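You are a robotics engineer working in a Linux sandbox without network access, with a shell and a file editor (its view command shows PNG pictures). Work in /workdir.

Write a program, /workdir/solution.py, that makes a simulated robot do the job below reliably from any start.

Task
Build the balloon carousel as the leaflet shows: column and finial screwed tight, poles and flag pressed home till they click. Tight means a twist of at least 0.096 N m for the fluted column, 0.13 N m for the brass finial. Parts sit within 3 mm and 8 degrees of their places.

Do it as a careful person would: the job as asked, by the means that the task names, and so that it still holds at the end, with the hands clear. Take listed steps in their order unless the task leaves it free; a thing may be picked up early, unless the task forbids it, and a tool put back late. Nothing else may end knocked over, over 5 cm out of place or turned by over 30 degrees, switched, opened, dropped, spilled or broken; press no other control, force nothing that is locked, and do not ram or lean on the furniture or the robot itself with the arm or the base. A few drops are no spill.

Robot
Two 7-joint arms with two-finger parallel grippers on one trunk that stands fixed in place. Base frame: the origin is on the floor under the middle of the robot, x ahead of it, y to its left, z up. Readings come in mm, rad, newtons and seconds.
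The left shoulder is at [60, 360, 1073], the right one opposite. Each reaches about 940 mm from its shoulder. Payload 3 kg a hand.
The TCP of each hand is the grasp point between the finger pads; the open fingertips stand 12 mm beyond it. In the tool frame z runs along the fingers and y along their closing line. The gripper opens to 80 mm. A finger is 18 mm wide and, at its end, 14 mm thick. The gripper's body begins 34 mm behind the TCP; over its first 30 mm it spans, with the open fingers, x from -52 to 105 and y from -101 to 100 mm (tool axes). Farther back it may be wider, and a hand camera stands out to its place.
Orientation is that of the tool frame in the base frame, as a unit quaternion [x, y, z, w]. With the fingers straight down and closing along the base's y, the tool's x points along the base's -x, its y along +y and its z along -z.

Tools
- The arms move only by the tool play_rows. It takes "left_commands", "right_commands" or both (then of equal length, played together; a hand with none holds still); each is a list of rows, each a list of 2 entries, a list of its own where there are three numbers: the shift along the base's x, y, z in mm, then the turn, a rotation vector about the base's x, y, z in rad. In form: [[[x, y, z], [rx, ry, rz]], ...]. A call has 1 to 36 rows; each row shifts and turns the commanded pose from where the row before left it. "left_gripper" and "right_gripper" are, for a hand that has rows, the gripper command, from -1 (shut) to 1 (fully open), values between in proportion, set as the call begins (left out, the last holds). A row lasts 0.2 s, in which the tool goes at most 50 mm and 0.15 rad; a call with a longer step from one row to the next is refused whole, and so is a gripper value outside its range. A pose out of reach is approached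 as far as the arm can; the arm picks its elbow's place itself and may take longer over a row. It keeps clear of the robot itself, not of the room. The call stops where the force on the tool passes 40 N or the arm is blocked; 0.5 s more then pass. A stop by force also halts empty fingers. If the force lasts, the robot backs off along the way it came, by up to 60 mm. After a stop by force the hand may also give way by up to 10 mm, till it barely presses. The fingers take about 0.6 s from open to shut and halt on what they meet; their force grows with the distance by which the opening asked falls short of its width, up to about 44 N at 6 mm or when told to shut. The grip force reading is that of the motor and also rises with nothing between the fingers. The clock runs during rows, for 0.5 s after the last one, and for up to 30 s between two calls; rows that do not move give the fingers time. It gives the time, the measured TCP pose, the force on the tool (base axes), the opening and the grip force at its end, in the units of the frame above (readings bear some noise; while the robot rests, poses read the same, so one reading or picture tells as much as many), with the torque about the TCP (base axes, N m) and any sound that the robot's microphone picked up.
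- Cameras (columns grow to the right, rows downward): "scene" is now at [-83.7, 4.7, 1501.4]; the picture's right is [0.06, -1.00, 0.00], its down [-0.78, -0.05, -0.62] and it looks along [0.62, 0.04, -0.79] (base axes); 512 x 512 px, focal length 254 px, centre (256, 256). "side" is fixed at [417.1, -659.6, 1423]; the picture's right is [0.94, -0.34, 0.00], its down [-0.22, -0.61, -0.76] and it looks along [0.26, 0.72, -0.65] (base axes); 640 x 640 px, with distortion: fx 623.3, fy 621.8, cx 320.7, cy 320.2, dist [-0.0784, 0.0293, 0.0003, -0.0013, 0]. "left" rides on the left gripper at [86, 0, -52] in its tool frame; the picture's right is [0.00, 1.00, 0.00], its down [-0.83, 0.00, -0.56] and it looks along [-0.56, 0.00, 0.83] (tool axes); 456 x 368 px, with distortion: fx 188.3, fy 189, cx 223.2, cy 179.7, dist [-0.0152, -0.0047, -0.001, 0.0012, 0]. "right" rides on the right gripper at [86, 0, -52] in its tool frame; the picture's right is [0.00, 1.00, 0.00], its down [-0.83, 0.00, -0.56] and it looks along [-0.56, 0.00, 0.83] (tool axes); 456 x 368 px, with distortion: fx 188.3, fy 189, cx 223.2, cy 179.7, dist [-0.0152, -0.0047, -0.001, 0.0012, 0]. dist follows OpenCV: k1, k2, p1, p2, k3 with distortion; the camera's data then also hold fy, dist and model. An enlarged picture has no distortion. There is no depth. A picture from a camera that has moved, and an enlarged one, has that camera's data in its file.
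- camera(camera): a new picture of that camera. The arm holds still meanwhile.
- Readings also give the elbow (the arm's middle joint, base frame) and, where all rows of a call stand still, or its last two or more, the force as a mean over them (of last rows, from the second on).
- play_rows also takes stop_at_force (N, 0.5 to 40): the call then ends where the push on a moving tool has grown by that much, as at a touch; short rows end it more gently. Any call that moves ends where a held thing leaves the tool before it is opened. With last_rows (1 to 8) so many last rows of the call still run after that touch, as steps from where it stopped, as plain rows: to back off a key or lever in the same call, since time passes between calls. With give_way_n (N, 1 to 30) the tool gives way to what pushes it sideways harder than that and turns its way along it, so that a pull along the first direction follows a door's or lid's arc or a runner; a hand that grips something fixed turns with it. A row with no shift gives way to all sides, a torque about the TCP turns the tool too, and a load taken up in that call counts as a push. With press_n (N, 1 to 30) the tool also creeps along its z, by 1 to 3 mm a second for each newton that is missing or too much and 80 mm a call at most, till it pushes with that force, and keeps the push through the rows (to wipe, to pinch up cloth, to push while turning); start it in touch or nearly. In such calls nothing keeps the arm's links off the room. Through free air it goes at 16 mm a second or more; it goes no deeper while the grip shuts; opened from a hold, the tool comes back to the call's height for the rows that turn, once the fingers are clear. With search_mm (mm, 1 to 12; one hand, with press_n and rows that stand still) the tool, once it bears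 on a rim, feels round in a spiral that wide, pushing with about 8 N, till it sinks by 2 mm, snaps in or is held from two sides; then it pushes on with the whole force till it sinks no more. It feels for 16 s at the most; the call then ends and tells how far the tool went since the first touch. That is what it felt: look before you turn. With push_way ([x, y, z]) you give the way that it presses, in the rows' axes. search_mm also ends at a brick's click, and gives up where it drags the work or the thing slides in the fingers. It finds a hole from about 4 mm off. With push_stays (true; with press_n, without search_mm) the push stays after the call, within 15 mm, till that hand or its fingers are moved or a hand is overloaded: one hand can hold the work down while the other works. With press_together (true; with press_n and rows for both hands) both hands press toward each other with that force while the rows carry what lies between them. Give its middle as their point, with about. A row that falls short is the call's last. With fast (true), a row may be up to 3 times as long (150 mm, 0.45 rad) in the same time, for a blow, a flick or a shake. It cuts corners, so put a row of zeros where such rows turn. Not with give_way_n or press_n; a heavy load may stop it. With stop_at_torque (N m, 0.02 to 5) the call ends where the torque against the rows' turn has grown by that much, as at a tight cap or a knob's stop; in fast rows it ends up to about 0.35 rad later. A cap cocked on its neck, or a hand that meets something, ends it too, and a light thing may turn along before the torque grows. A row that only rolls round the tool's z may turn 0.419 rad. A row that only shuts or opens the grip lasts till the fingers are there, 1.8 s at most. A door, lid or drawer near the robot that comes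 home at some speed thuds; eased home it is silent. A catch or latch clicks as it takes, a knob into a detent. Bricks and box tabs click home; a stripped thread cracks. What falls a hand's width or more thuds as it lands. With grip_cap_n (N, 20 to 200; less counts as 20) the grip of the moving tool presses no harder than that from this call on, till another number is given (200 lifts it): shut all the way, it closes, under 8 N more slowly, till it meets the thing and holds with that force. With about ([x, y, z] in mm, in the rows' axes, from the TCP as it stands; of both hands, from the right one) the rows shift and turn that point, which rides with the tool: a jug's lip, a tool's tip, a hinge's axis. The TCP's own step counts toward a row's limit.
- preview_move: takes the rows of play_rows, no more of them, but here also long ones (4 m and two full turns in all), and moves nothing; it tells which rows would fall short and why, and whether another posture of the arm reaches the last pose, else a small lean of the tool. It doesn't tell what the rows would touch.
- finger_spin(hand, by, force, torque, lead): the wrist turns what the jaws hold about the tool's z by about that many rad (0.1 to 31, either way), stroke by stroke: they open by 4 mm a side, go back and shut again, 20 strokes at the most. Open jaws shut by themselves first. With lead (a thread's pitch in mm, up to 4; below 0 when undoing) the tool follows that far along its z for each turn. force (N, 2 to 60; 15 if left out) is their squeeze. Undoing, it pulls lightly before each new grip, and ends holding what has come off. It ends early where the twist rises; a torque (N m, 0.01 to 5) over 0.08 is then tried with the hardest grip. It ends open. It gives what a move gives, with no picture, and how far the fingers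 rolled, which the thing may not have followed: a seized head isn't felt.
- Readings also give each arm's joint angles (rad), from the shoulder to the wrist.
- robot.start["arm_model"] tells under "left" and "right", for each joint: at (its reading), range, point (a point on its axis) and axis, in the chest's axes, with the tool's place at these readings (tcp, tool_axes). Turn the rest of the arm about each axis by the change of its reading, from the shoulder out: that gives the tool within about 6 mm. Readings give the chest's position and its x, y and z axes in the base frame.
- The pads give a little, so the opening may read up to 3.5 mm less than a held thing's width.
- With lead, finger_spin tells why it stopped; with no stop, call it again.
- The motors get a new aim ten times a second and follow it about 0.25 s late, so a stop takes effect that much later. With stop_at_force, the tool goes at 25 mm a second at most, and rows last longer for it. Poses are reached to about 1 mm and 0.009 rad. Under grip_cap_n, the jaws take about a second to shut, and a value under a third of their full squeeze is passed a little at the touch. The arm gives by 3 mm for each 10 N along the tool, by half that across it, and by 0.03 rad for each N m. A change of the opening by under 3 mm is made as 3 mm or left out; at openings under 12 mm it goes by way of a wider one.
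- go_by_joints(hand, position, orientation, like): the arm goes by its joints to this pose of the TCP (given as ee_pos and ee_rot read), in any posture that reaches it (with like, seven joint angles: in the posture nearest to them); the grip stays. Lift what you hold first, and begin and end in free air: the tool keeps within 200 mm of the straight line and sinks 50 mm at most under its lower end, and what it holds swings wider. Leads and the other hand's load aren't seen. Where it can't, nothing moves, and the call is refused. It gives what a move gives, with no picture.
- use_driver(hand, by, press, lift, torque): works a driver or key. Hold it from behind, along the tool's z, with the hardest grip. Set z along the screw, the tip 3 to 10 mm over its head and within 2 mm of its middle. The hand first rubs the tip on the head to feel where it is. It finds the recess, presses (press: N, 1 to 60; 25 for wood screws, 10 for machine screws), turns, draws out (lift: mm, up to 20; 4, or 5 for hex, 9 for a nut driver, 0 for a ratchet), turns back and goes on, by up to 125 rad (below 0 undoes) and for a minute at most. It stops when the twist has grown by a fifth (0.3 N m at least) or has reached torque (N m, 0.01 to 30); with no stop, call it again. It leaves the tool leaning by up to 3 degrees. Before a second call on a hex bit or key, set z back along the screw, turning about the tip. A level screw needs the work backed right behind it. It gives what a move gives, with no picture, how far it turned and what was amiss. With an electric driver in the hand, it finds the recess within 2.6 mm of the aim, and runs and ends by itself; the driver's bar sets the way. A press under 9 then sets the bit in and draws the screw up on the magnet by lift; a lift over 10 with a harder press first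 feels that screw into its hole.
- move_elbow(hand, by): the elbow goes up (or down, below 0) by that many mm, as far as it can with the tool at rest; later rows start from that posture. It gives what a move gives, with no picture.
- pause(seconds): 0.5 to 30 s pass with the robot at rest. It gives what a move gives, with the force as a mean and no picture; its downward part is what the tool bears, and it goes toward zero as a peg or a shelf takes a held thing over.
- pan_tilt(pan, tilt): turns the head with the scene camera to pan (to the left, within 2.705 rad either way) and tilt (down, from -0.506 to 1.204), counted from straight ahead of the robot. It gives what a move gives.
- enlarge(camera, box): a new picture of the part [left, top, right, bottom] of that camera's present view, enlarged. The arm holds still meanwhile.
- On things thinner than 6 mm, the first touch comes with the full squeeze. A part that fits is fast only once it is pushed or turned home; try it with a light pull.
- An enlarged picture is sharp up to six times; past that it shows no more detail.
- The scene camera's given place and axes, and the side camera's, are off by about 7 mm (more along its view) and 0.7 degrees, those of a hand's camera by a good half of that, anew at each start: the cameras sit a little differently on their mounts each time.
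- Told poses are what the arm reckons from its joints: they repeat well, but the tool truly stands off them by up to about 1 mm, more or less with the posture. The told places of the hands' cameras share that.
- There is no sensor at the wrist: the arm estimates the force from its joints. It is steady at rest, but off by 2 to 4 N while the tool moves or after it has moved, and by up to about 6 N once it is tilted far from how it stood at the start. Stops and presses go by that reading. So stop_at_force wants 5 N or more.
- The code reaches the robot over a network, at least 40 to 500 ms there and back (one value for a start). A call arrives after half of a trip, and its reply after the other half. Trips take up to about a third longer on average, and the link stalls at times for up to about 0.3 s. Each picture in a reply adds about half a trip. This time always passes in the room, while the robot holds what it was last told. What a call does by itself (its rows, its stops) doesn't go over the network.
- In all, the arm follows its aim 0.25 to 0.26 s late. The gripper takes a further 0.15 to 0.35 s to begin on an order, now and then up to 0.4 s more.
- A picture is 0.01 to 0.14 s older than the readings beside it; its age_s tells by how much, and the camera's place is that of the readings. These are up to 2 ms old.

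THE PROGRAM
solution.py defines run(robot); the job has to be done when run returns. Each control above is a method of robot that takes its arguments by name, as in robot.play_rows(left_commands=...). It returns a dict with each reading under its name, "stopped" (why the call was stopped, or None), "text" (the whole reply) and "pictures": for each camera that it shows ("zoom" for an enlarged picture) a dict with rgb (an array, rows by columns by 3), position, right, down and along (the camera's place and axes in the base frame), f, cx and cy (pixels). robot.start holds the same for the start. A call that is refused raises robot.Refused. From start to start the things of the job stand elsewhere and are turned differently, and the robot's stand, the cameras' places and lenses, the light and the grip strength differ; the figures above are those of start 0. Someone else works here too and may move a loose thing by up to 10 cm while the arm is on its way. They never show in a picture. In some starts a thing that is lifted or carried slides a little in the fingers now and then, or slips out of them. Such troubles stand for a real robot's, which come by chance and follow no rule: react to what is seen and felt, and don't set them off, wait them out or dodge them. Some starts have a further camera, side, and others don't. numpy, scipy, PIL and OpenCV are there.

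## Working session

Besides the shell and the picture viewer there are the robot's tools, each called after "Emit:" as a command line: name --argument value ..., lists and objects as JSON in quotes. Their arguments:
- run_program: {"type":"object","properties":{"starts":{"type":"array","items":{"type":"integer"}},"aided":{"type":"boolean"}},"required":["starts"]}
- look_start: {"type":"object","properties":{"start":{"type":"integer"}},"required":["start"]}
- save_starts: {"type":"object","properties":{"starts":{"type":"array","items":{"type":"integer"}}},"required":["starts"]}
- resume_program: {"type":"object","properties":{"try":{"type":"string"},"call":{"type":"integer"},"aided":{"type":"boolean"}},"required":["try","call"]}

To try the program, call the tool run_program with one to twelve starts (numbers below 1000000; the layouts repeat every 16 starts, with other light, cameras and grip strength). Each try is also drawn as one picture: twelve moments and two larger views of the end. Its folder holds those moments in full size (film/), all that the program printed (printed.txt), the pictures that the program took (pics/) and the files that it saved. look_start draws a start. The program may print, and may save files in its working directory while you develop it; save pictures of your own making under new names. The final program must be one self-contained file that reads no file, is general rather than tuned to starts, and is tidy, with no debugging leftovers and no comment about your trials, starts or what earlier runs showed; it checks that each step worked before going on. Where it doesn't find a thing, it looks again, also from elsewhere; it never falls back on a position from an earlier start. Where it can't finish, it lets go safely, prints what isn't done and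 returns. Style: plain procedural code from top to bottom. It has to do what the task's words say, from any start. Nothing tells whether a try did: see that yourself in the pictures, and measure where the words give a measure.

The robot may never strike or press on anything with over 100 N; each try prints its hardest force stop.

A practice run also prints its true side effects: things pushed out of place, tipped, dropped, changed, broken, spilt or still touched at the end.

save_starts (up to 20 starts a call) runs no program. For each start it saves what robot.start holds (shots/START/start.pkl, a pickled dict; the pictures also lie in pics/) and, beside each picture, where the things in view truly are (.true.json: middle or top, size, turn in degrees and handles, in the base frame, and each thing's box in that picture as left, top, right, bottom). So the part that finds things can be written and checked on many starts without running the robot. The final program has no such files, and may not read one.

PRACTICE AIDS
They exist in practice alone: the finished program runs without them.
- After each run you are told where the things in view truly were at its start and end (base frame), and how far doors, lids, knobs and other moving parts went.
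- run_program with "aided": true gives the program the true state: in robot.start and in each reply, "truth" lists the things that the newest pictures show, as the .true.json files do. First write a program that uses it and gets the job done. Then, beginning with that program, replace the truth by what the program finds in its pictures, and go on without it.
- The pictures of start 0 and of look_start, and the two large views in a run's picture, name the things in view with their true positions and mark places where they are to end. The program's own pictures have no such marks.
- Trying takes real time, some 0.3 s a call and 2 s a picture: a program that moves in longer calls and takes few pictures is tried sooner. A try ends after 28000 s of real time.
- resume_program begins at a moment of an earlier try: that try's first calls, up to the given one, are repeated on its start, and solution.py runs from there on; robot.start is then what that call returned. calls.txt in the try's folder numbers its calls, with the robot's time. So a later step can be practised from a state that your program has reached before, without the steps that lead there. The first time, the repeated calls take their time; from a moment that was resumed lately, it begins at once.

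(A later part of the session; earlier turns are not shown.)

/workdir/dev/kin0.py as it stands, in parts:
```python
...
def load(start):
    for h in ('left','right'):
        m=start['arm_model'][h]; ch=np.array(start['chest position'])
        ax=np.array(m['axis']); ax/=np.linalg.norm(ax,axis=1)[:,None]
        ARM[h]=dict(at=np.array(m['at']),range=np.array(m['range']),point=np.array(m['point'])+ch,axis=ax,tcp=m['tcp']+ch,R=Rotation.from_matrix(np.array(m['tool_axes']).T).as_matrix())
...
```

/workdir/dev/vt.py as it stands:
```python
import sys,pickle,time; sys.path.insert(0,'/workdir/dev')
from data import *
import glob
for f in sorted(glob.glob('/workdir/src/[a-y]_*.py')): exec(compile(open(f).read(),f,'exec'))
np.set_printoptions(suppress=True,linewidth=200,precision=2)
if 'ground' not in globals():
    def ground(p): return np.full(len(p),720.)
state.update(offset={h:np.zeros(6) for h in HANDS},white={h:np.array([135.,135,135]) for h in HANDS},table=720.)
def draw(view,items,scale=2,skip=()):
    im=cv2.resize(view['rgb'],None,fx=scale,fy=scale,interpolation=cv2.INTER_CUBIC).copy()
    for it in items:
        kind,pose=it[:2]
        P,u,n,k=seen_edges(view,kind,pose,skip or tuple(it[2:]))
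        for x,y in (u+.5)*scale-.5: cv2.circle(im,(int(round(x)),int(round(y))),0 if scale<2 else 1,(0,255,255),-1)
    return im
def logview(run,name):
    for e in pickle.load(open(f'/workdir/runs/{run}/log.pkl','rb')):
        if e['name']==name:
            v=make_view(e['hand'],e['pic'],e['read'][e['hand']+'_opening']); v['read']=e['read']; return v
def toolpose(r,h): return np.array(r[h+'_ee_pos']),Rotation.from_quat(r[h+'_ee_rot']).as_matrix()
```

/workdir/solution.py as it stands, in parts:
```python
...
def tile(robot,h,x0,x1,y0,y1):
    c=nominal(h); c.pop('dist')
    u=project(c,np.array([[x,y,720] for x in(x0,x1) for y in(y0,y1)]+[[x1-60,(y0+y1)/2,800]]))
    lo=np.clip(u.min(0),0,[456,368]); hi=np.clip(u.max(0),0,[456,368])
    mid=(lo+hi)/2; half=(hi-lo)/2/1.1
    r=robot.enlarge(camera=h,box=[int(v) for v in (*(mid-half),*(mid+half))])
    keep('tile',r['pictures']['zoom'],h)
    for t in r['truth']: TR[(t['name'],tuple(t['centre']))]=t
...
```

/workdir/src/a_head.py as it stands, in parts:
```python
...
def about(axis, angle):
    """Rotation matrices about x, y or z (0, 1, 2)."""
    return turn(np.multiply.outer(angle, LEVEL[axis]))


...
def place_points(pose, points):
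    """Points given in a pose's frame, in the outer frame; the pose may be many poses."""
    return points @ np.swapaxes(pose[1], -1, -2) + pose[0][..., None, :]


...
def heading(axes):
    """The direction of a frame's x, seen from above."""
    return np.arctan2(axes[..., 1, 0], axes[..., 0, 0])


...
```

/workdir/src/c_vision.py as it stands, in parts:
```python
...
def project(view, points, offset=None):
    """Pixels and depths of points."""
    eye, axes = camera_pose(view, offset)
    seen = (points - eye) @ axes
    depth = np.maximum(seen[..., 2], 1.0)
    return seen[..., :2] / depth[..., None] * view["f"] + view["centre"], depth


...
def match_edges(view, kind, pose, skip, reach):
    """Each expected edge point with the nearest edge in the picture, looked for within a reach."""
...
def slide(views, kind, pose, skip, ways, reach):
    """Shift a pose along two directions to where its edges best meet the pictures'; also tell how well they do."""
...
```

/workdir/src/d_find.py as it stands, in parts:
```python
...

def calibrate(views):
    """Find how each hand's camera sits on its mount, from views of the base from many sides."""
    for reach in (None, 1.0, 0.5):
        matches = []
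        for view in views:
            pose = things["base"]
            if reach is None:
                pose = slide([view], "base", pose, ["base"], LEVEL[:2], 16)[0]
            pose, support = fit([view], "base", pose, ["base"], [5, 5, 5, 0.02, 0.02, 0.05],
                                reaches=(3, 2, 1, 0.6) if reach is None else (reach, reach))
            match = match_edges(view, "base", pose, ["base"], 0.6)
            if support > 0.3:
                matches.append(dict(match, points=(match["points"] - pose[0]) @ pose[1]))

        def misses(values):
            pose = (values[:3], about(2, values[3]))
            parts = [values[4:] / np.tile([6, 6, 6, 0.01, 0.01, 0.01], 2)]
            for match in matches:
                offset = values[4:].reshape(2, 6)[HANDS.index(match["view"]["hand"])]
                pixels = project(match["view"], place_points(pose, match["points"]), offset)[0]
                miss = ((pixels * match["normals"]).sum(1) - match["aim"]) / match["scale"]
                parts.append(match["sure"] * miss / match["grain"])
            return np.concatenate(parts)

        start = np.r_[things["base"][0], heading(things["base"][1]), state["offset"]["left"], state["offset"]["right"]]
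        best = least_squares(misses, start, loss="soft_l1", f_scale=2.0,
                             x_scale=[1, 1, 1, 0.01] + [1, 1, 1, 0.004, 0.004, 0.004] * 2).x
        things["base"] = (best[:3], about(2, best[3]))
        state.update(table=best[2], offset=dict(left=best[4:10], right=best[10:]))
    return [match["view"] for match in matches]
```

View /workdir/start0/pics/000_scene.png

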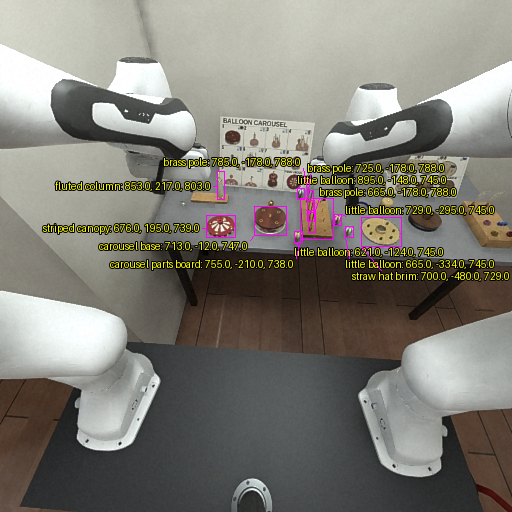

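```bash
cd /workdir && cat dev/kin0.py dev/lib0.py; ls runs/003_start0; cat /tmp/tr.py
```

```text
import numpy as np
from scipy.spatial.transform import Rotation
ARM={}
def turn(v):
    v=np.asarray(v,float)
    return Rotation.from_rotvec(v.reshape(-1,3)).as_matrix().reshape(v.shape[:-1]+(3,3))
def rotvec(R):
    return Rotation.from_matrix(R.reshape(-1,3,3)).as_rotvec().reshape(R.shape[:-2]+(3,))
def load(start):
    for h in ('left','right'):
        m=start['arm_model'][h]; ch=np.array(start['chest position'])
        ax=np.array(m['axis']); ax/=np.linalg.norm(ax,axis=1)[:,None]
        ARM[h]=dict(at=np.array(m['at']),range=np.array(m['range']),point=np.array(m['point'])+ch,axis=ax,tcp=m['tcp']+ch,R=Rotation.from_matrix(np.array(m['tool_axes']).T).as_matrix())
def fk(h,q):
    a=ARM[h]; n=len(q); R=np.tile(np.eye(3),(n,1,1)); t=np.zeros((n,3)); pts=[];axs=[]
    for j in range(7):
        p=R@a['point'][j]+t; pts.append(p); axs.append(R@a['axis'][j])
        R=R@turn(np.outer(q[:,j]-a['at'][j],a['axis'][j])); t=p-R@a['point'][j]
    return R@a['tcp']+t,R@a['R'],np.stack(pts,1),np.stack(axs,1)
def ik(h,P,R,q,steps=30):
    lo,hi=ARM[h]['range'].T; q=q.copy()
    for i in range(steps):
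        p,Q,pts,axs=fk(h,q)
        e=np.concatenate([(P-p)/300,rotvec(R@Q.transpose(0,2,1))],1)
        J=np.concatenate([np.cross(axs,p[:,None]-pts)/300,axs],2); J[:,2]=0
        d=(J@np.linalg.solve(J.transpose(0,2,1)@J+1e-3*np.eye(6),e[...,None]))[...,0]
        d/=np.maximum(1,np.abs(d[:,:6]).max(1)/0.4)[:,None]
        q+=d; q[:,:6]=np.clip(q[:,:6],lo[:6],hi[:6]); q[:,3]=np.maximum(q[:,3],0.5)
    mid=(lo[6]+hi[6])/2
    q[:,6]=(q[:,6]-mid+np.pi)%(2*np.pi)-np.pi+mid
    return q,(np.abs(e).max(1)<2e-3)&(q[:,6]>lo[6])&(q[:,6]<hi[6])
def one(h,p,R,q3):
    q,ok=ik(h,np.array([p],float),R.as_matrix()[None],np.array([[0.3,0.5,q3,1.7,0,1,0.]]))
    assert ok[0],(h,p,q)
    return q[0]
import numpy as np, cv2, json
from PIL import Image
from scipy.spatial.transform import Rotation as Rot
DOWN = Rot.from_quat([0,1,0,0])
S={}
def note(r):
    S['r']=r
    return r
def pose(h):
    r=S['r']; return np.array(r[h+'_ee_pos'],float), Rot.from_quat(r[h+'_ee_rot'])
def orient(yaw=0,pitch=0):
    return Rot.from_euler('z',yaw,degrees=True)*Rot.from_euler('y',-pitch,degrees=True)*DOWN
def move(robot,h,p,R=None,step=40,**kw):
    p0,R0=pose(h)
    if R is None: R=R0
    d=np.array(p,float)-p0; w=(R*R0.inv()).as_rotvec()
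    n=int(max(1,np.ceil(np.linalg.norm(d)/step),np.ceil(np.linalg.norm(w)/0.14)))
    rows=[[list(d/n),list(w/n)]]*n
    for i in range(0,n,36):
        r=note(robot.play_rows(**{h+'_commands':rows[i:i+36]},**kw))
    if r['stopped']: print('STOP',r['stopped'])
    return r
def cam(robot,h):
    return robot.camera(camera=h)['pictures'][h]
def project(c,P):
    d=np.atleast_2d(P)-c['position']
    x=d@c['right']/(d@c['along']); y=d@c['down']/(d@c['along'])
    if 'dist' in c:
        k1,k2,p1,p2,k3=c['dist']; r2=x*x+y*y; g=1+k1*r2+k2*r2*r2+k3*r2**3
        x,y=x*g+2*p1*x*y+p2*(r2+2*x*x), y*g+p1*(r2+2*y*y)+2*p2*x*y
    return np.stack([c['cx']+c['f']*x,c['cy']+c.get('fy',c['f'])*y],-1)
def zoom(robot,h,c,P,half,name=None):
    u,v=project(c,P)[0]
    H,W=c['rgb'].shape[:2]
    hv=half*H/W
    u=np.clip(u,half,W-half); v=np.clip(v,hv,H-hv)
    z=robot.enlarge(camera=h,box=[int(u-half),int(v-hv),int(u+half),int(v+hv)])['pictures']['zoom']
    if name: Image.fromarray(z['rgb']).save(name+'.png')
    return z
def look(robot,h,P,dist,yaw,pitch):
    R=orient(yaw,pitch)
    al=R.apply([-0.5613,0,0.8276]); c=np.array(P)-al*dist
    p=c-R.apply([86,0,-52])
    print('look',p.round())
    move(robot,h,p,R)
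    return cam(robot,h)
import pickle
LOG=[]
def keep(name,z,h=None):
    r=S['r']
    LOG.append(dict(name=name,pic=z,hand=h,read={k:v for k,v in r.items() if k not in('pictures','text')}))
def dump():
    pickle.dump(LOG,open('log.pkl','wb'))
def nominal(h):
    p,R=pose(h)
    return dict(position=p+R.apply([86,0,-52]),right=R.apply([0,1,0]),down=R.apply([-0.8276,0,-0.5613]),along=R.apply([-0.5613,0,0.8276]),f=188.3,fy=189,cx=223.2,cy=179.7,dist=[-0.0152,-0.0047,-0.001,0.0012,0],rgb=np.zeros((368,456,3)))
def aim(robot,h,P,dist,yaw,pitch,roll=0):
    R=orient(yaw,pitch)*Rot.from_euler('x',roll,degrees=True)
    al=R.apply([-0.5613,0,0.8276]); c=np.array(P)-al*dist
    p=c-R.apply([86,0,-52])
    r=move(robot,h,p,R)
    q,Q=pose(h)
    print('aim',p.round(1),(q-p).round(1),(Q*R.inv()).as_rotvec().round(4),r[h+'_joint angles'],r[h+'_force'],r[h+'_ft_torque'])
def snap(robot,h,P,size,name):
    c=nominal(h)
    half=max(38,size/2*188/np.linalg.norm(np.array(P)-c['position']))
    z=zoom(robot,h,c,P,half,name); keep(name,z,h); return z
def truth(robot,name):
    out=[]
    for t in S.get('truth',[]):
        if t['name']==name: out.append(t)
    return out
def show(r,h,tag=''):
    extra=[l for l in r['text'].split('\n') if not l.startswith(('left_','right_','chest','head','time','left joints','right joints'))]
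    print(tag,'t',r['time'],r[h+'_ee_pos'],r[h+'_ee_rot'],'F',r[h+'_force'],'T',r[h+'_ft_torque'],'op',r[h+'_opening'],r[h+'_grip_force'],extra)
ZERO=[[0,0,0],[0,0,0]]
def grip(robot,h,mm,**kw):
    r=note(robot.play_rows(**{h+'_commands':[ZERO],h+'_gripper':float(np.clip(mm/40-1,-1,1))},**kw)); return r
def settle(robot,h,p,R,n=3):
    for i in range(n):
        move(robot,h,p,R)
        q,Q=pose(h)
        e=q-p; w=(Q*R.inv()).as_rotvec()
        print('  settle',e.round(1),w.round(4))
        if np.linalg.norm(e)<0.3 and np.linalg.norm(w)<0.003: break
def tr(r,names):
    for t in r.get('truth',[]):
        if t['name'] in names: print('   ',t['name'],t['centre'],t['yaw'],t['tilt'],t['foot_top_z'])
def yaws(robot,h,names=('fluted column','carousel base','brass finial')):
    r=robot.camera(camera=h)
    return {t['name'][-6:]:(t['yaw'],t['centre']) for t in r['truth'] if t['name'] in names and t['centre'][2]>740}
bal.png
bal_z.png
base.png
base_z.png
calls.txt
can.png
can_z.png
col.png
col_z.png
film
film.png
fin.png
fin_z.png
flag.png
flag_z.png
leaf00.png
leaf01.png
leaf02.png
leaf10.png
leaf11.png
leaf12.png
leaf20.png
leaf21.png
leaf22.png
pics
pole.png
pole_z.png
printed.txt
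solution.py
import json,glob,pickle
for s in range(16):
    th={}
    for f in sorted(glob.glob(f'shots/{s}/pics/*.true.json')):
        for t in json.load(open(f))['things']:
            th[(t['name'],tuple(t['centre']))]=t
    print('---',s,[f.split('_')[-1][:-10] for f in sorted(glob.glob(f'shots/{s}/pics/*.true.json'))])
    for k in sorted(th):
        t=th[k]
        print('  ',t['name'],t['centre'],t['size'],t['yaw'],t['tilt'],t['foot_top_z'], {a:b for a,b in t.items() if a not in('name','centre','size','yaw','tilt','foot_top_z','box')})
d=pickle.load(open('shots/0/start.pkl','rb'))
for k,v in d.items():
    if k!='pictures': print(k,v)
print({k:(v if k!='rgb' else v.shape) for k,v in d['pictures']['left'].items()})
```

```bash
cd /workdir && python3 -c "
import cv2,numpy as np
ims=[cv2.imread(f'runs/003_start0/leaf{r}{c}.png') for r in range(3) for c in range(3)]
print([i.shape for i in ims])
M=np.concatenate([np.concatenate(ims[3*r:3*r+3],1) for r in range(3)],0)[::-1,::-1]
cv2.imwrite('/tmp/leaf.png',M)
"
```

```text
[(373, 456, 3), (373, 456, 3), (373, 456, 3), (373, 456, 3), (373, 456, 3), (373, 456, 3), (373, 456, 3), (373, 456, 3), (373, 456, 3)]
```

View /tmp/leaf.png

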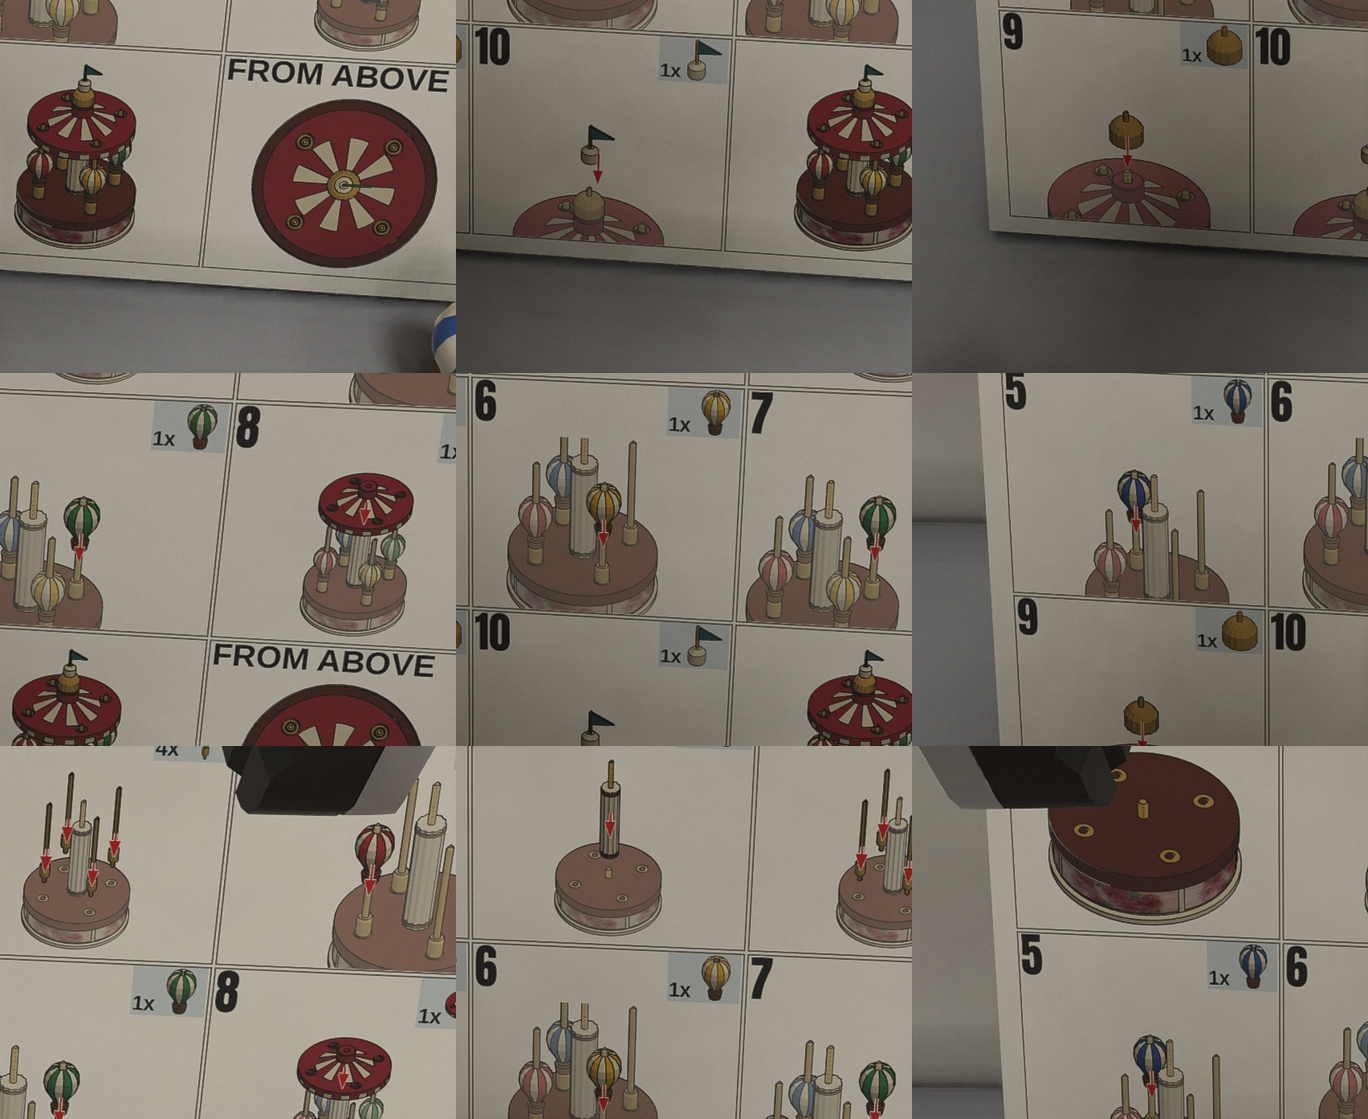

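```bash
cd /workdir && python3 - <<'E'
s=open('src/d_find.py').read()
i=s.index('def calibrate')
s=s[:i]+'''def calibrate(views):
    """Find how each hand's camera sits on its mount, from views of the base; returns the views that were of use."""
    for first in (True, False):
        matches = []
        for view in views:
            pose = slide([view], "base", things["base"], ["base"], LEVEL[:2], 14 if first else 4)[0]
            pose, support = fit([view], "base", pose, ["base"], [5, 5, 5, 0.02, 0.02, 0.05], reaches=(3, 2, 1, 0.6))
            if support > 0.3:
                match = match_edges(view, "base", pose, ["base"], 0.6)
                weight = match["sure"] * np.exp(-(match["miss"] / (2.5 * match["grain"])) ** 2) / match["grain"]
                matches.append(dict(match, points=(match["points"] - pose[0]) @ pose[1],
                                    weight=weight * np.sqrt(8 / max(len(weight), 200)) / match["scale"]))

        def misses(values):
            pose = (values[:3], about(2, values[3]))
            parts = [values[4:] / np.tile([3, 3, 4, 0.006, 0.006, 0.006], 2)]
            for match in matches:
                offset = values[4:].reshape(2, 6)[HANDS.index(match["view"]["hand"])]
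                pixels = project(match["view"], place_points(pose, match["points"]), offset)[0]
                parts.append(((pixels * match["normals"]).sum(1) - match["aim"]) * match["weight"])
            return np.concatenate(parts)

        start = np.r_[things["base"][0], heading(things["base"][1]), state["offset"]["left"], state["offset"]["right"]]
        best = least_squares(misses, start, x_scale=[1, 1, 1, 0.01] + [1, 1, 1, 0.004, 0.004, 0.004] * 2).x
        things["base"] = (best[:3], about(2, best[3]))
        state["offset"] = dict(left=best[4:10], right=best[10:])
    state["table"] = best[2]
    return [match["view"] for match in matches]
'''
open('src/d_find.py','w').write(s)
E
time python3 dev/t_survey.py 24 21
```

```text
24 base 0.49 [-8.11  4.38  9.8 ] 6 [ 3.89  1.14 -0.57 -3.79 -0.82  1.5 ] 2.4
  front 520.0 wall 424.0 back 1032.0
   canopy [-4.08  1.   -1.15] tilt 0 0 [0.72] 1.1
   balloon red [-104.27  337.63  -14.67] tilt 13 0 [0.42, 0.36, 0.34, 0.32, 0.32] 5.6
   balloon blue [-7.32  6.16 13.46] tilt 2 0 [0.49] 2.5
   balloon yellow [-3.9   6.84  3.56] tilt 5 0 [0.48] 2.1
   balloon green [-9.6   6.91 13.73] tilt 1 0 [0.48] 3.0
   column [-4.3   1.65  1.82] tilt 0 0 [0.68] 1.6
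   pole 1 [-4.77  5.68  6.35] tilt 0 0 [0.55] 1.5
   pole 2 [-4.68  6.07  7.98] tilt 0 0 [0.6] 1.5
   pole 3 [-6.1   6.05  7.37] tilt 0 0 [0.5] 1.5
   pole 4 [-6.78  6.32  7.64] tilt 0 0 [0.52] 1.6
   finial [-3.82 -3.12 -1.24] tilt 0 43 [0.55] 0.7
   flag [-6.73 -1.1   9.83] tilt 99 92 [0.31, 0.23, 0.16, 0.03, 0.0] 1.4
21 base 0.38 [-4.14  0.65  5.93] 6 [ 2.34  2.07  3.16 -2.3  -1.72 -2.63] 4.3
  front 520.0 wall 480.0 back 1032.0
   canopy [-3.99 -0.84 -1.01] tilt 0 0 [0.77] 1.0
   balloon red [ 96.24 313.1   25.95] tilt 34 0 [0.39, 0.34, 0.33, 0.28, 0.14] 5.5
   balloon blue [-3.03  0.96  6.99] tilt 1 0 [0.44, 0.44, 0.43, 0.4, 0.36] 8.9
   balloon yellow [-1.61  3.09  1.37] tilt 0 0 [0.57] 1.3
   balloon green [ 2.42  4.53 -3.98] tilt 39 77 [0.51] 3.0
   column [  37.61 -382.07  -46.71] tilt 72 0 [0.12, 0.11, 0.11, 0.1, 0.0] 2.4
   pole 1 [-3.62  3.27  6.45] tilt 0 0 [0.56] 1.5
   pole 2 [-3.59  2.01  6.57] tilt 0 0 [0.56] 1.6
   pole 3 [-3.86  2.34  6.1 ] tilt 0 0 [0.54] 1.7
   pole 4 [-4.11  2.6   5.26] tilt 0 0 [0.57] 1.6
   finial [-3.43 -0.46  2.7 ] tilt 0 0 [0.64] 0.8
   flag [ 0.48 -2.69  4.47] tilt 89 102 [0.0] 0.4
real	1m2.289s
user	1m8.140s
sys	0m0.778s
```

```bash
cd /workdir && grep -h settle runs/008_start10/printed.txt | head -30; python3 -c "
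import pickle,numpy as np
np.set_printoptions(suppress=True,precision=3,linewidth=150)
d=pickle.load(open('shots/0/start.pkl','rb'))
for k,v in d['arm_model']['left'].items(): print(k,np.array(v))
print([k for k in d])
for s in range(16):
    d=pickle.load(open(f'shots/{s}/start.pkl','rb')); print(s,d['chest position'],d['chest axes'][0],d['left_ee_pos'],d['right_ee_pos'],d['left_elbow'],list(d['pictures']))
"
```

```text
  settle [0.6 0.6 0.3] [-0.002  0.    -0.002]
  settle [-0.1 -0.4  0.4] [0.    0.    0.008]
  settle [ 0.3  0.4 -0.7] [-0.002  -0.0004 -0.0007]
  settle [-0.1  0.3  0.3] [-0.0024  0.0015 -0.0007]
  settle [0.7 0.4 0.6] [-0.004 -0.002  0.002]
  settle [ 0.5 -0.9 -0.8] [ 0.006  0.006 -0.006]
  settle [ 1.   0.3 -0.2] [-0.0005 -0.0044  0.0101]
  settle [-0.4  0.1 -0.3] [-0.0012  0.0055  0.0012]
  settle [0.1 0.1 0.1] [-0.004  0.004 -0.002]
  settle [0.  0.6 0.3] [ 0.002 -0.004 -0.002]
  settle [-0.7 -0.2  1.7] [-0.0007 -0.0063  0.0071]
  settle [ 0.9 -0.4 -0.9] [-0.0013  0.0059 -0.0031]
  settle [ 0.2 -0.2 -0.6] [-0.002  0.004  0.002]
  settle [0.1 0.  0.9] [-0.002  0.004  0.002]
  settle [ 0.5 -0.4  0. ] [ 0.0044 -0.0005  0.0073]
  settle [-0.7 -0.2 -0.1] [-0.0038 -0.0023 -0.0016]
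at [ 0.103 -0.339  0.133  2.438  0.051  1.041  0.203]
range [[-2.862  2.862]
 [-1.728  1.728]
 [-2.862  2.862]
 [ 0.105  3.037]
 [-2.862  2.862]
 [-0.576  3.124]
 [-3.648  2.077]]
point [[ 60.  360.    0. ]
 [ 60.  360.    0. ]
 [-44.6 370.8 298. ]
 [ 31.  352.  325.2]
 [395.5 273.  202.3]
 [395.5 273.  202.3]
 [481.8 255.4  95.3]]
axis [[ 0.     0.    -1.   ]
 [ 0.103  0.995  0.   ]
 [ 0.331 -0.034 -0.943]
 [ 0.226  0.973  0.044]
 [-0.845  0.173  0.505]
 [ 0.201  0.98   0.   ]
 [-0.     0.     1.   ]]
slides [False False False False False False False]
tcp [481.8 255.3  -4.7]
tool_axes [[-1.    -0.001 -0.   ]
 [-0.001  1.    -0.   ]
 [ 0.    -0.    -1.   ]]
['stopped', 'text', 'time', 'left_ee_pos', 'left_ee_rot', 'left_force', 'left_ft_torque', 'left_opening', 'left_grip_force', 'left_joint angles', 'left_elbow', 'right_ee_pos', 'right_ee_rot', 'right_force', 'right_ft_torque', 'right_opening', 'right_grip_force', 'right_joint angles', 'right_elbow', 'chest position', 'chest axes', 'head pan, tilt', 'pictures', 'arm_model']
0 [-0.1, 0.0, 1073.1] [1.0, 0.0, 0.0] [481.9, 255.4, 1068.3] [524.4, -206.1, 1025.6] [31.0, 351.9, 1397.8] ['scene', 'right', 'left', 'side']
1 [-0.0, 0.0, 1073.0] [1.0, -0.0004, 0.0] [608.0, 277.3, 1010.5] [647.5, -176.5, 1042.1] [167.9, 345.0, 1381.0] ['scene', 'right', 'left', 'side']
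2 [0.0, 0.1, 1073.0] [1.0, -0.0004, 0.0] [549.6, 251.8, 1042.2] [635.9, -231.4, 1000.8] [107.0, 346.2, 1396.1] ['scene', 'right', 'left', 'side']
3 [-0.0, 0.2, 1073.1] [1.0, -0.0004, 0.0] [562.7, 314.3, 987.7] [630.4, -142.2, 1002.4] [136.0, 353.0, 1390.8] ['scene', 'right', 'left', 'side']
4 [0.0, 0.0, 1072.9] [1.0, -0.0004, 0.0] [587.8, 272.7, 1082.2] [575.4, -231.0, 1007.2] [127.0, 348.1, 1393.1] ['scene', 'right', 'left', 'side']
5 [-0.0, -0.1, 1073.0] [1.0, -0.0004, 0.0] [508.0, 264.8, 1063.2] [615.6, -331.6, 1052.1] [58.0, 352.0, 1399.0] ['scene', 'right', 'left', 'side']
6 [0.0, 0.0, 1072.9] [1.0, -0.0004, 0.0] [542.2, 221.1, 1007.3] [584.6, -222.4, 1063.7] [121.0, 341.0, 1393.0] ['scene', 'right', 'left', 'side']
7 [-0.0, -0.1, 1073.0] [1.0, -0.0004, 0.0] [632.8, 286.4, 1037.3] [568.0, -238.2, 991.3] [179.0, 346.0, 1377.1] ['scene', 'right', 'left', 'side']
8 [0.1, 0.1, 1073.1] [1.0, -0.0004, 0.0] [589.7, 186.9, 1072.3] [431.4, -753.6, 974.2] [147.1, 331.8, 1387.2] ['scene', 'right', 'left', 'side']
9 [-0.2, -0.1, 1073.0] [1.0, -0.0004, 0.0] [457.0, 252.6, 1064.1] [631.0, -181.3, 974.1] [7.1, 353.0, 1395.0] ['scene', 'right', 'left', 'side']
10 [-0.1, 0.0, 1073.0] [1.0, -0.0004, 0.0] [632.2, 206.1, 992.0] [612.7, -330.6, 1036.2] [204.0, 324.9, 1364.0] ['scene', 'right', 'left', 'side']
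11 [-0.2, -0.0, 1073.1] [1.0, -0.0004, 0.0] [547.5, 322.0, 1004.5] [380.8, -630.7, 999.4] [114.0, 355.1, 1394.9] ['scene', 'right', 'left', 'side']
12 [0.1, 0.1, 1072.9] [1.0, -0.0004, 0.0] [596.6, 361.9, 994.5] [577.7, -182.3, 1083.1] [161.1, 360.1, 1383.9] ['scene', 'right', 'left', 'side']
13 [0.1, 0.1, 1073.2] [1.0, -0.0004, 0.0] [535.4, 276.4, 1082.7] [615.0, -177.2, 1037.2] [76.0, 350.8, 1399.1] ['scene', 'right', 'left', 'side']
14 [-0.1, 0.0, 1073.0] [1.0, -0.0004, 0.0] [553.0, 237.0, 1005.3] [596.0, -187.0, 1008.1] [129.2, 341.0, 1392.2] ['scene', 'right', 'left', 'side']
15 [-0.1, -0.1, 1073.0] [1.0, -0.0004, 0.0] [620.4, 296.3, 1060.8] [541.3, -141.4, 990.5] [160.0, 348.9, 1384.1] ['scene', 'right', 'left', 'side']
```

```bash
cd /workdir && cat solution.py | sed -n '/^def run/,$p'; cut -c1-260 runs/010_start10/printed.txt | tail -40;  cut -c1-260 runs/011_start10/printed.txt | tail -40
```

```text
def run(robot):
    note(robot.start); load(robot.start)
    for t in robot.start['truth']: TR[(t['name'],tuple(t['centre']))]=t
    keep('start',robot.start['pictures']['left'],'left')
    keep('start',robot.start['pictures']['right'],'right')
    gbj(robot,'right',[580,-330,1080],orient(),0)
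    tile(robot,'right',500,930,-520,-250); tile(robot,'right',500,930,-300,-30)
    gbj(robot,'left',[580,240,1080],orient(0),-0.6)
    tile(robot,'left',500,930,280,620); tile(robot,'left',500,930,40,330);tile(robot,'left',500,930,-220,80)
    gbj(robot,'right',[400,-380,1100],orient(),0)
    gbj(robot,'left',[640,60,1080],orient(0),-0.3)
    tile(robot,'left',500,930,150,500); tile(robot,'left',500,930,-80,200); tile(robot,'left',500,930,-350,-50)
    gbj(robot,'left',[400,240,1100],orient(0),-0.3)
    gbj(robot,'right',[620,-130,1080],orient(0),0)
    tile(robot,'right',500,930,-450,-150); tile(robot,'right',500,930,-200,100)
    LOG.append(dict(name='truth',things=list(TR.values()),start={k:v for k,v in robot.start.items() if k!='pictures'}))
    dump()
  settle [-0.1  1.  -1.5] [-0.0004  0.002   0.0026]
  settle [ 0.  -0.3  0.4] [-0.0008  0.0039  0.0026]
  settle [ 0.  -0.2 -0.1] [-0.0008  0.0039 -0.0076]
STOP stopped in row 17 (left hand): the force on the tool changed by as much as was asked; the commanded pose now lies on the row's line, as far along as the tool got
down t 382.1 [699.5, -70.7, 893.0] [-0.187, 0.982, -0.001, 0.002] F [-1.4, -0.3, -0.2] T [0.02, -0.07, 0.07] op 23.4 38.1 ['stops so far: 2, the hardest at 53 N', "stopped in row 17 (left hand): the force on the tool changed by as much as was asked; the comman
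    carousel base [699.0, -70.0, 747.0] 70.0 0 [720.0, 774.0]
    striped canopy [700.0, -71.0, 873.0] -20.0 0 [854.0, 892.0]
  settle [ 0.8 -1.3  0.4] [ 0.0024 -0.0015 -0.0017]
  settle [-0.5  0.9 -0.7] [-0.0036  0.0074  0.0041]
grip t 392.3 [715.5, 206.0, 736.4] [-0.209, 0.978, -0.001, -0.003] F [-0.9, -0.7, 0.3] T [0.04, -0.02, -0.1] op 24.1 37.9 ['stops so far: 2, the hardest at 53 N']
aim [ 503.8   15.6 1089.6] [-2.3  1.   0.9] [ 0.0037 -0.0054  0.0024] [-0.379, 0.044, 1.342, 2.409, 1.07, -0.443, -0.805] [1.0, 1.3, -1.9] [-0.3, -0.36, -0.3]
  settle [-0.8 -0.4  0.7] [-0.004 -0.006 -0.008]
  settle [0.9 1.  0.1] [-0.002  0.006  0.002]
  settle [-0.2  0.1 -0.6] [ 0.004 -0.002  0.002]
STOP stopped in row 5 (left hand): the force on the tool changed by as much as was asked; the commanded pose now lies on the row's line, as far along as the tool got
down t 416.0 [698.5, -70.3, 914.6] [-0.001, 1.0, 0.001, 0.0] F [-1.0, 0.4, -1.0] T [-0.01, 0.02, 0.02] op 24.1 38.1 ['stops so far: 2, the hardest at 53 N', "stopped in row 5 (left hand): the force on the tool changed by as much as was asked; the commanded pos
spin t 436.0 [699.0, -70.4, 913.5] [0.936, -0.353, 0.003, 0.0] F [-0.4, -0.8, -1.5] T [0.02, -0.02, 0.02] op 38.5 0.0 ['stops so far: 2, the hardest at 53 N', 'fingers rolled: 6.999', 'strokes: 3']
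{'l base': (70.0, [699.0, -70.0, 747.0]), 'column': (-69.0, [699.0, -70.0, 832.0]), 'finial': (-88.0, [699.0, -70.0, 911.0])}
spin t 474.7 [698.8, -70.3, 912.7] [0.659, 0.752, 0.004, 0.0] F [-0.6, 0.0, -0.6] T [-0.03, 0.02, -0.07] op 38.5 0.1 ['stops so far: 2, the hardest at 53 N', 'fingers rolled: 6.999', 'strokes: 4']
{'l base': (70.0, [699.0, -70.0, 747.0]), 'column': (-69.0, [699.0, -70.0, 832.0]), 'finial': (-130.0, [699.0, -70.0, 910.0])}
spin t 505.0 [698.0, -70.1, 911.4] [0.882, 0.472, 0.009, -0.001] F [-1.4, -1.2, -1.9] T [0.11, -0.08, -0.01] op 38.5 0.0 ['stops so far: 2, the hardest at 53 N', 'fingers rolled: 6.999', 'strokes: 4']
{'l base': (70.0, [699.0, -70.0, 747.0]), 'column': (-69.0, [699.0, -70.0, 832.0]), 'finial': (-172.0, [699.0, -70.0, 909.0])}
strokes: 8
stopped: the twist at the wrist rose to the torque asked for
-62.25673362502518
  settle [ 0.   0.1 -0.3] [ 0.0022 -0.0018  0.0017]
  settle [-0.1  0.2 -0.1] [-0.006  -0.0005 -0.0063]
grip t 684.6 [699.0, -70.3, 907.9] [-0.084, 0.996, -0.003, 0.0] F [-0.1, -2.0, -1.2] T [0.02, -0.08, -0.05] op 24.1 38.0 ['stops so far: 2, the hardest at 53 N']
press t 686.8 [699.3, -70.6, 907.8] [-0.085, 0.996, -0.003, 0.001] F [-7.5, 3.4, 16.4] T [0.09, -0.05, -0.04] op 23.8 38.0 ['stops so far: 2, the hardest at 53 N']
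turn t 688.4 [699.3, -70.5, 907.7] [0.013, 1.0, -0.004, 0.0] F [-5.9, 2.5, 16.3] T [-0.04, 0.2, 0.12] op 24.1 38.4 ['stops so far: 2, the hardest at 53 N']
     {'l base': (70.0, [699.0, -70.0, 747.0]), 'column': (-69.0, [699.0, -70.0, 832.0]), 'finial': (-57.0, [699.0, -70.0, 906.0])}
turn t 690.0 [699.5, -70.5, 907.3] [0.107, 0.994, -0.004, 0.001] F [-6.6, 0.6, 14.9] T [-0.04, -0.01, 0.14] op 24.1 38.1 ['stops so far: 2, the hardest at 53 N']
     {'l base': (70.0, [699.0, -70.0, 747.0]), 'column': (-69.0, [699.0, -70.0, 832.0]), 'finial': (-67.0, [699.0, -70.0, 906.0])}
turn t 691.7 [699.8, -70.6, 905.9] [0.21, 0.978, -0.004, 0.002] F [-2.8, -1.1, 13.2] T [-0.1, -0.04, 0.1] op 24.1 37.6 ['stops so far: 2, the hardest at 53 N']
     {'l base': (70.0, [699.0, -70.0, 747.0]), 'column': (-69.0, [699.0, -70.0, 832.0]), 'finial': (-68.0, [699.0, -70.0, 906.0])}
turn t 693.4 [700.3, -71.2, 904.9] [0.306, 0.952, -0.001, 0.001] F [-2.0, -0.4, 14.7] T [0.0, 0.08, 0.04] op 23.8 38.6 ['stops so far: 2, the hardest at 53 N']
     {'l base': (70.0, [699.0, -70.0, 747.0]), 'column': (-69.0, [699.0, -70.0, 832.0]), 'finial': (-69.0, [699.0, -70.0, 906.0])}
turn t 695.0 [700.5, -71.6, 904.2] [0.4, 0.916, -0.003, 0.002] F [-2.7, 0.7, 14.2] T [-0.17, 0.16, -0.01] op 23.4 38.8 ['stops so far: 2, the hardest at 53 N']
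     {'l base': (70.0, [699.0, -70.0, 747.0]), 'column': (-69.0, [699.0, -70.0, 832.0]), 'finial': (-69.0, [699.0, -70.0, 906.0])}
turn t 696.7 [699.9, -71.7, 903.3] [0.489, 0.872, -0.002, 0.001] F [-2.6, -3.9, 13.5] T [0.17, -0.04, 0.09] op 23.4 38.4 ['stops so far: 2, the hardest at 53 N']
     {'l base': (70.0, [699.0, -70.0, 747.0]), 'column': (-69.0, [699.0, -70.0, 832.0]), 'finial': (-76.0, [699.0, -70.0, 906.0])}
turn t 698.4 [699.7, -72.0, 903.3] [0.572, 0.82, -0.001, 0.0] F [-2.9, -2.1, 16.1] T [-0.11, 0.0, 0.02] op 23.4 38.5 ['stops so far: 2, the hardest at 53 N']
     {'l base': (70.0, [699.0, -70.0, 747.0]), 'column': (-69.0, [699.0, -70.0, 832.0]), 'finial': (-87.0, [699.0, -70.0, 906.0])}
turn t 700.1 [699.5, -71.8, 903.0] [0.651, 0.759, -0.001, 0.001] F [-3.2, -3.2, 14.9] T [0.18, -0.02, 0.24] op 23.4 37.9 ['stops so far: 2, the hardest at 53 N']
     {'l base': (70.0, [699.0, -70.0, 747.0]), 'column': (-69.0, [699.0, -70.0, 832.0]), 'finial': (-97.0, [699.0, -70.0, 906.0])}
turn t 701.8 [699.4, -71.3, 900.9] [0.722, 0.692, 0.001, 0.002] F [-3.0, -3.1, 12.4] T [0.14, 0.01, 0.26] op 24.1 37.7 ['stops so far: 2, the hardest at 53 N']
     {'l base': (70.0, [699.0, -70.0, 747.0]), 'column': (-69.0, [699.0, -70.0, 832.0]), 'finial': (-97.0, [699.0, -70.0, 906.0])}
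turn t 703.5 [698.8, -71.5, 900.2] [0.789, 0.614, 0.001, -0.001] F [-5.8, 0.2, 13.9] T [-0.18, -0.2, 0.16] op 24.5 38.6 ['stops so far: 2, the hardest at 53 N']
     {'l base': (70.0, [699.0, -70.0, 747.0]), 'column': (-69.0, [699.0, -70.0, 832.0]), 'finial': (-99.0, [699.0, -70.0, 906.0])}
turn t 705.1 [698.7, -71.3, 900.1] [0.847, 0.532, 0.002, 0.002] F [-5.3, -0.1, 14.0] T [0.02, 0.02, 0.01] op 24.5 37.7 ['stops so far: 2, the hardest at 53 N']
     {'l base': (70.0, [699.0, -70.0, 747.0]), 'column': (-69.0, [699.0, -70.0, 832.0]), 'finial': (-110.0, [699.0, -70.0, 906.0])}
turn t 706.8 [698.5, -71.1, 899.3] [0.896, 0.444, 0.002, 0.001] F [-3.4, -3.1, 13.8] T [0.21, 0.21, 0.02] op 23.8 37.9 ['stops so far: 2, the hardest at 53 N']
     {'l base': (70.0, [699.0, -70.0, 747.0]), 'column': (-69.0, [699.0, -70.0, 832.0]), 'finial': (-115.0, [699.0, -70.0, 906.0])}
turn t 708.5 [698.5, -71.2, 899.3] [0.935, 0.356, 0.002, 0.0] F [-5.8, 0.1, 14.6] T [0.05, 0.1, 0.09] op 23.4 37.9 ['stops so far: 2, the hardest at 53 N']
     {'l base': (70.0, [699.0, -70.0, 747.0]), 'column': (-69.0, [699.0, -70.0, 832.0]), 'finial': (-121.0, [699.0, -70.0, 906.0])}
turn t 710.1 [699.0, -70.0, 898.9] [0.965, 0.262, 0.005, 0.0] F [-7.1, 4.1, 16.1] T [-0.03, -0.06, 0.34] op 23.4 38.1 ['stops so far: 2, the hardest at 53 N']
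     {'l base': (69.0, [700.0, -69.0, 747.0]), 'column': (-70.0, [700.0, -69.0, 832.0]), 'finial': (-132.0, [700.0, -70.0, 906.0])}
aim [688.1 111.9 815.7] [-0.2  2.4 -0.2] [-0.0191  0.0063 -0.0095] [0.29, 0.723, 0.089, 1.698, -0.058, 0.724, -0.045] [-1.4, 6.5, 1.8] [-0.65, 0.1, -0.19]
  settle [0.7 0.4 0.1] [-0.0055  0.0012 -0.0028]
  settle [-0.4  0.6  0.6] [ 0.0038 -0.0023 -0.0028]
grip t 728.3 [696.2, 108.0, 734.7] [0.844, 0.536, 0.002, -0.001] F [-0.1, -1.1, 0.3] T [0.09, 0.09, -0.07] op 12.2 37.7 ['stops so far: 2, the hardest at 53 N']
aim [ 503.8   15.6 1084.6] [ 0.4 -0.9 -0.5] [-0.004 -0.001  0.006] [-0.307, 0.068, 1.269, 2.41, 1.054, -0.459, -0.813] [1.2, 0.1, -2.4] [0.04, -0.39, -0.19]
```

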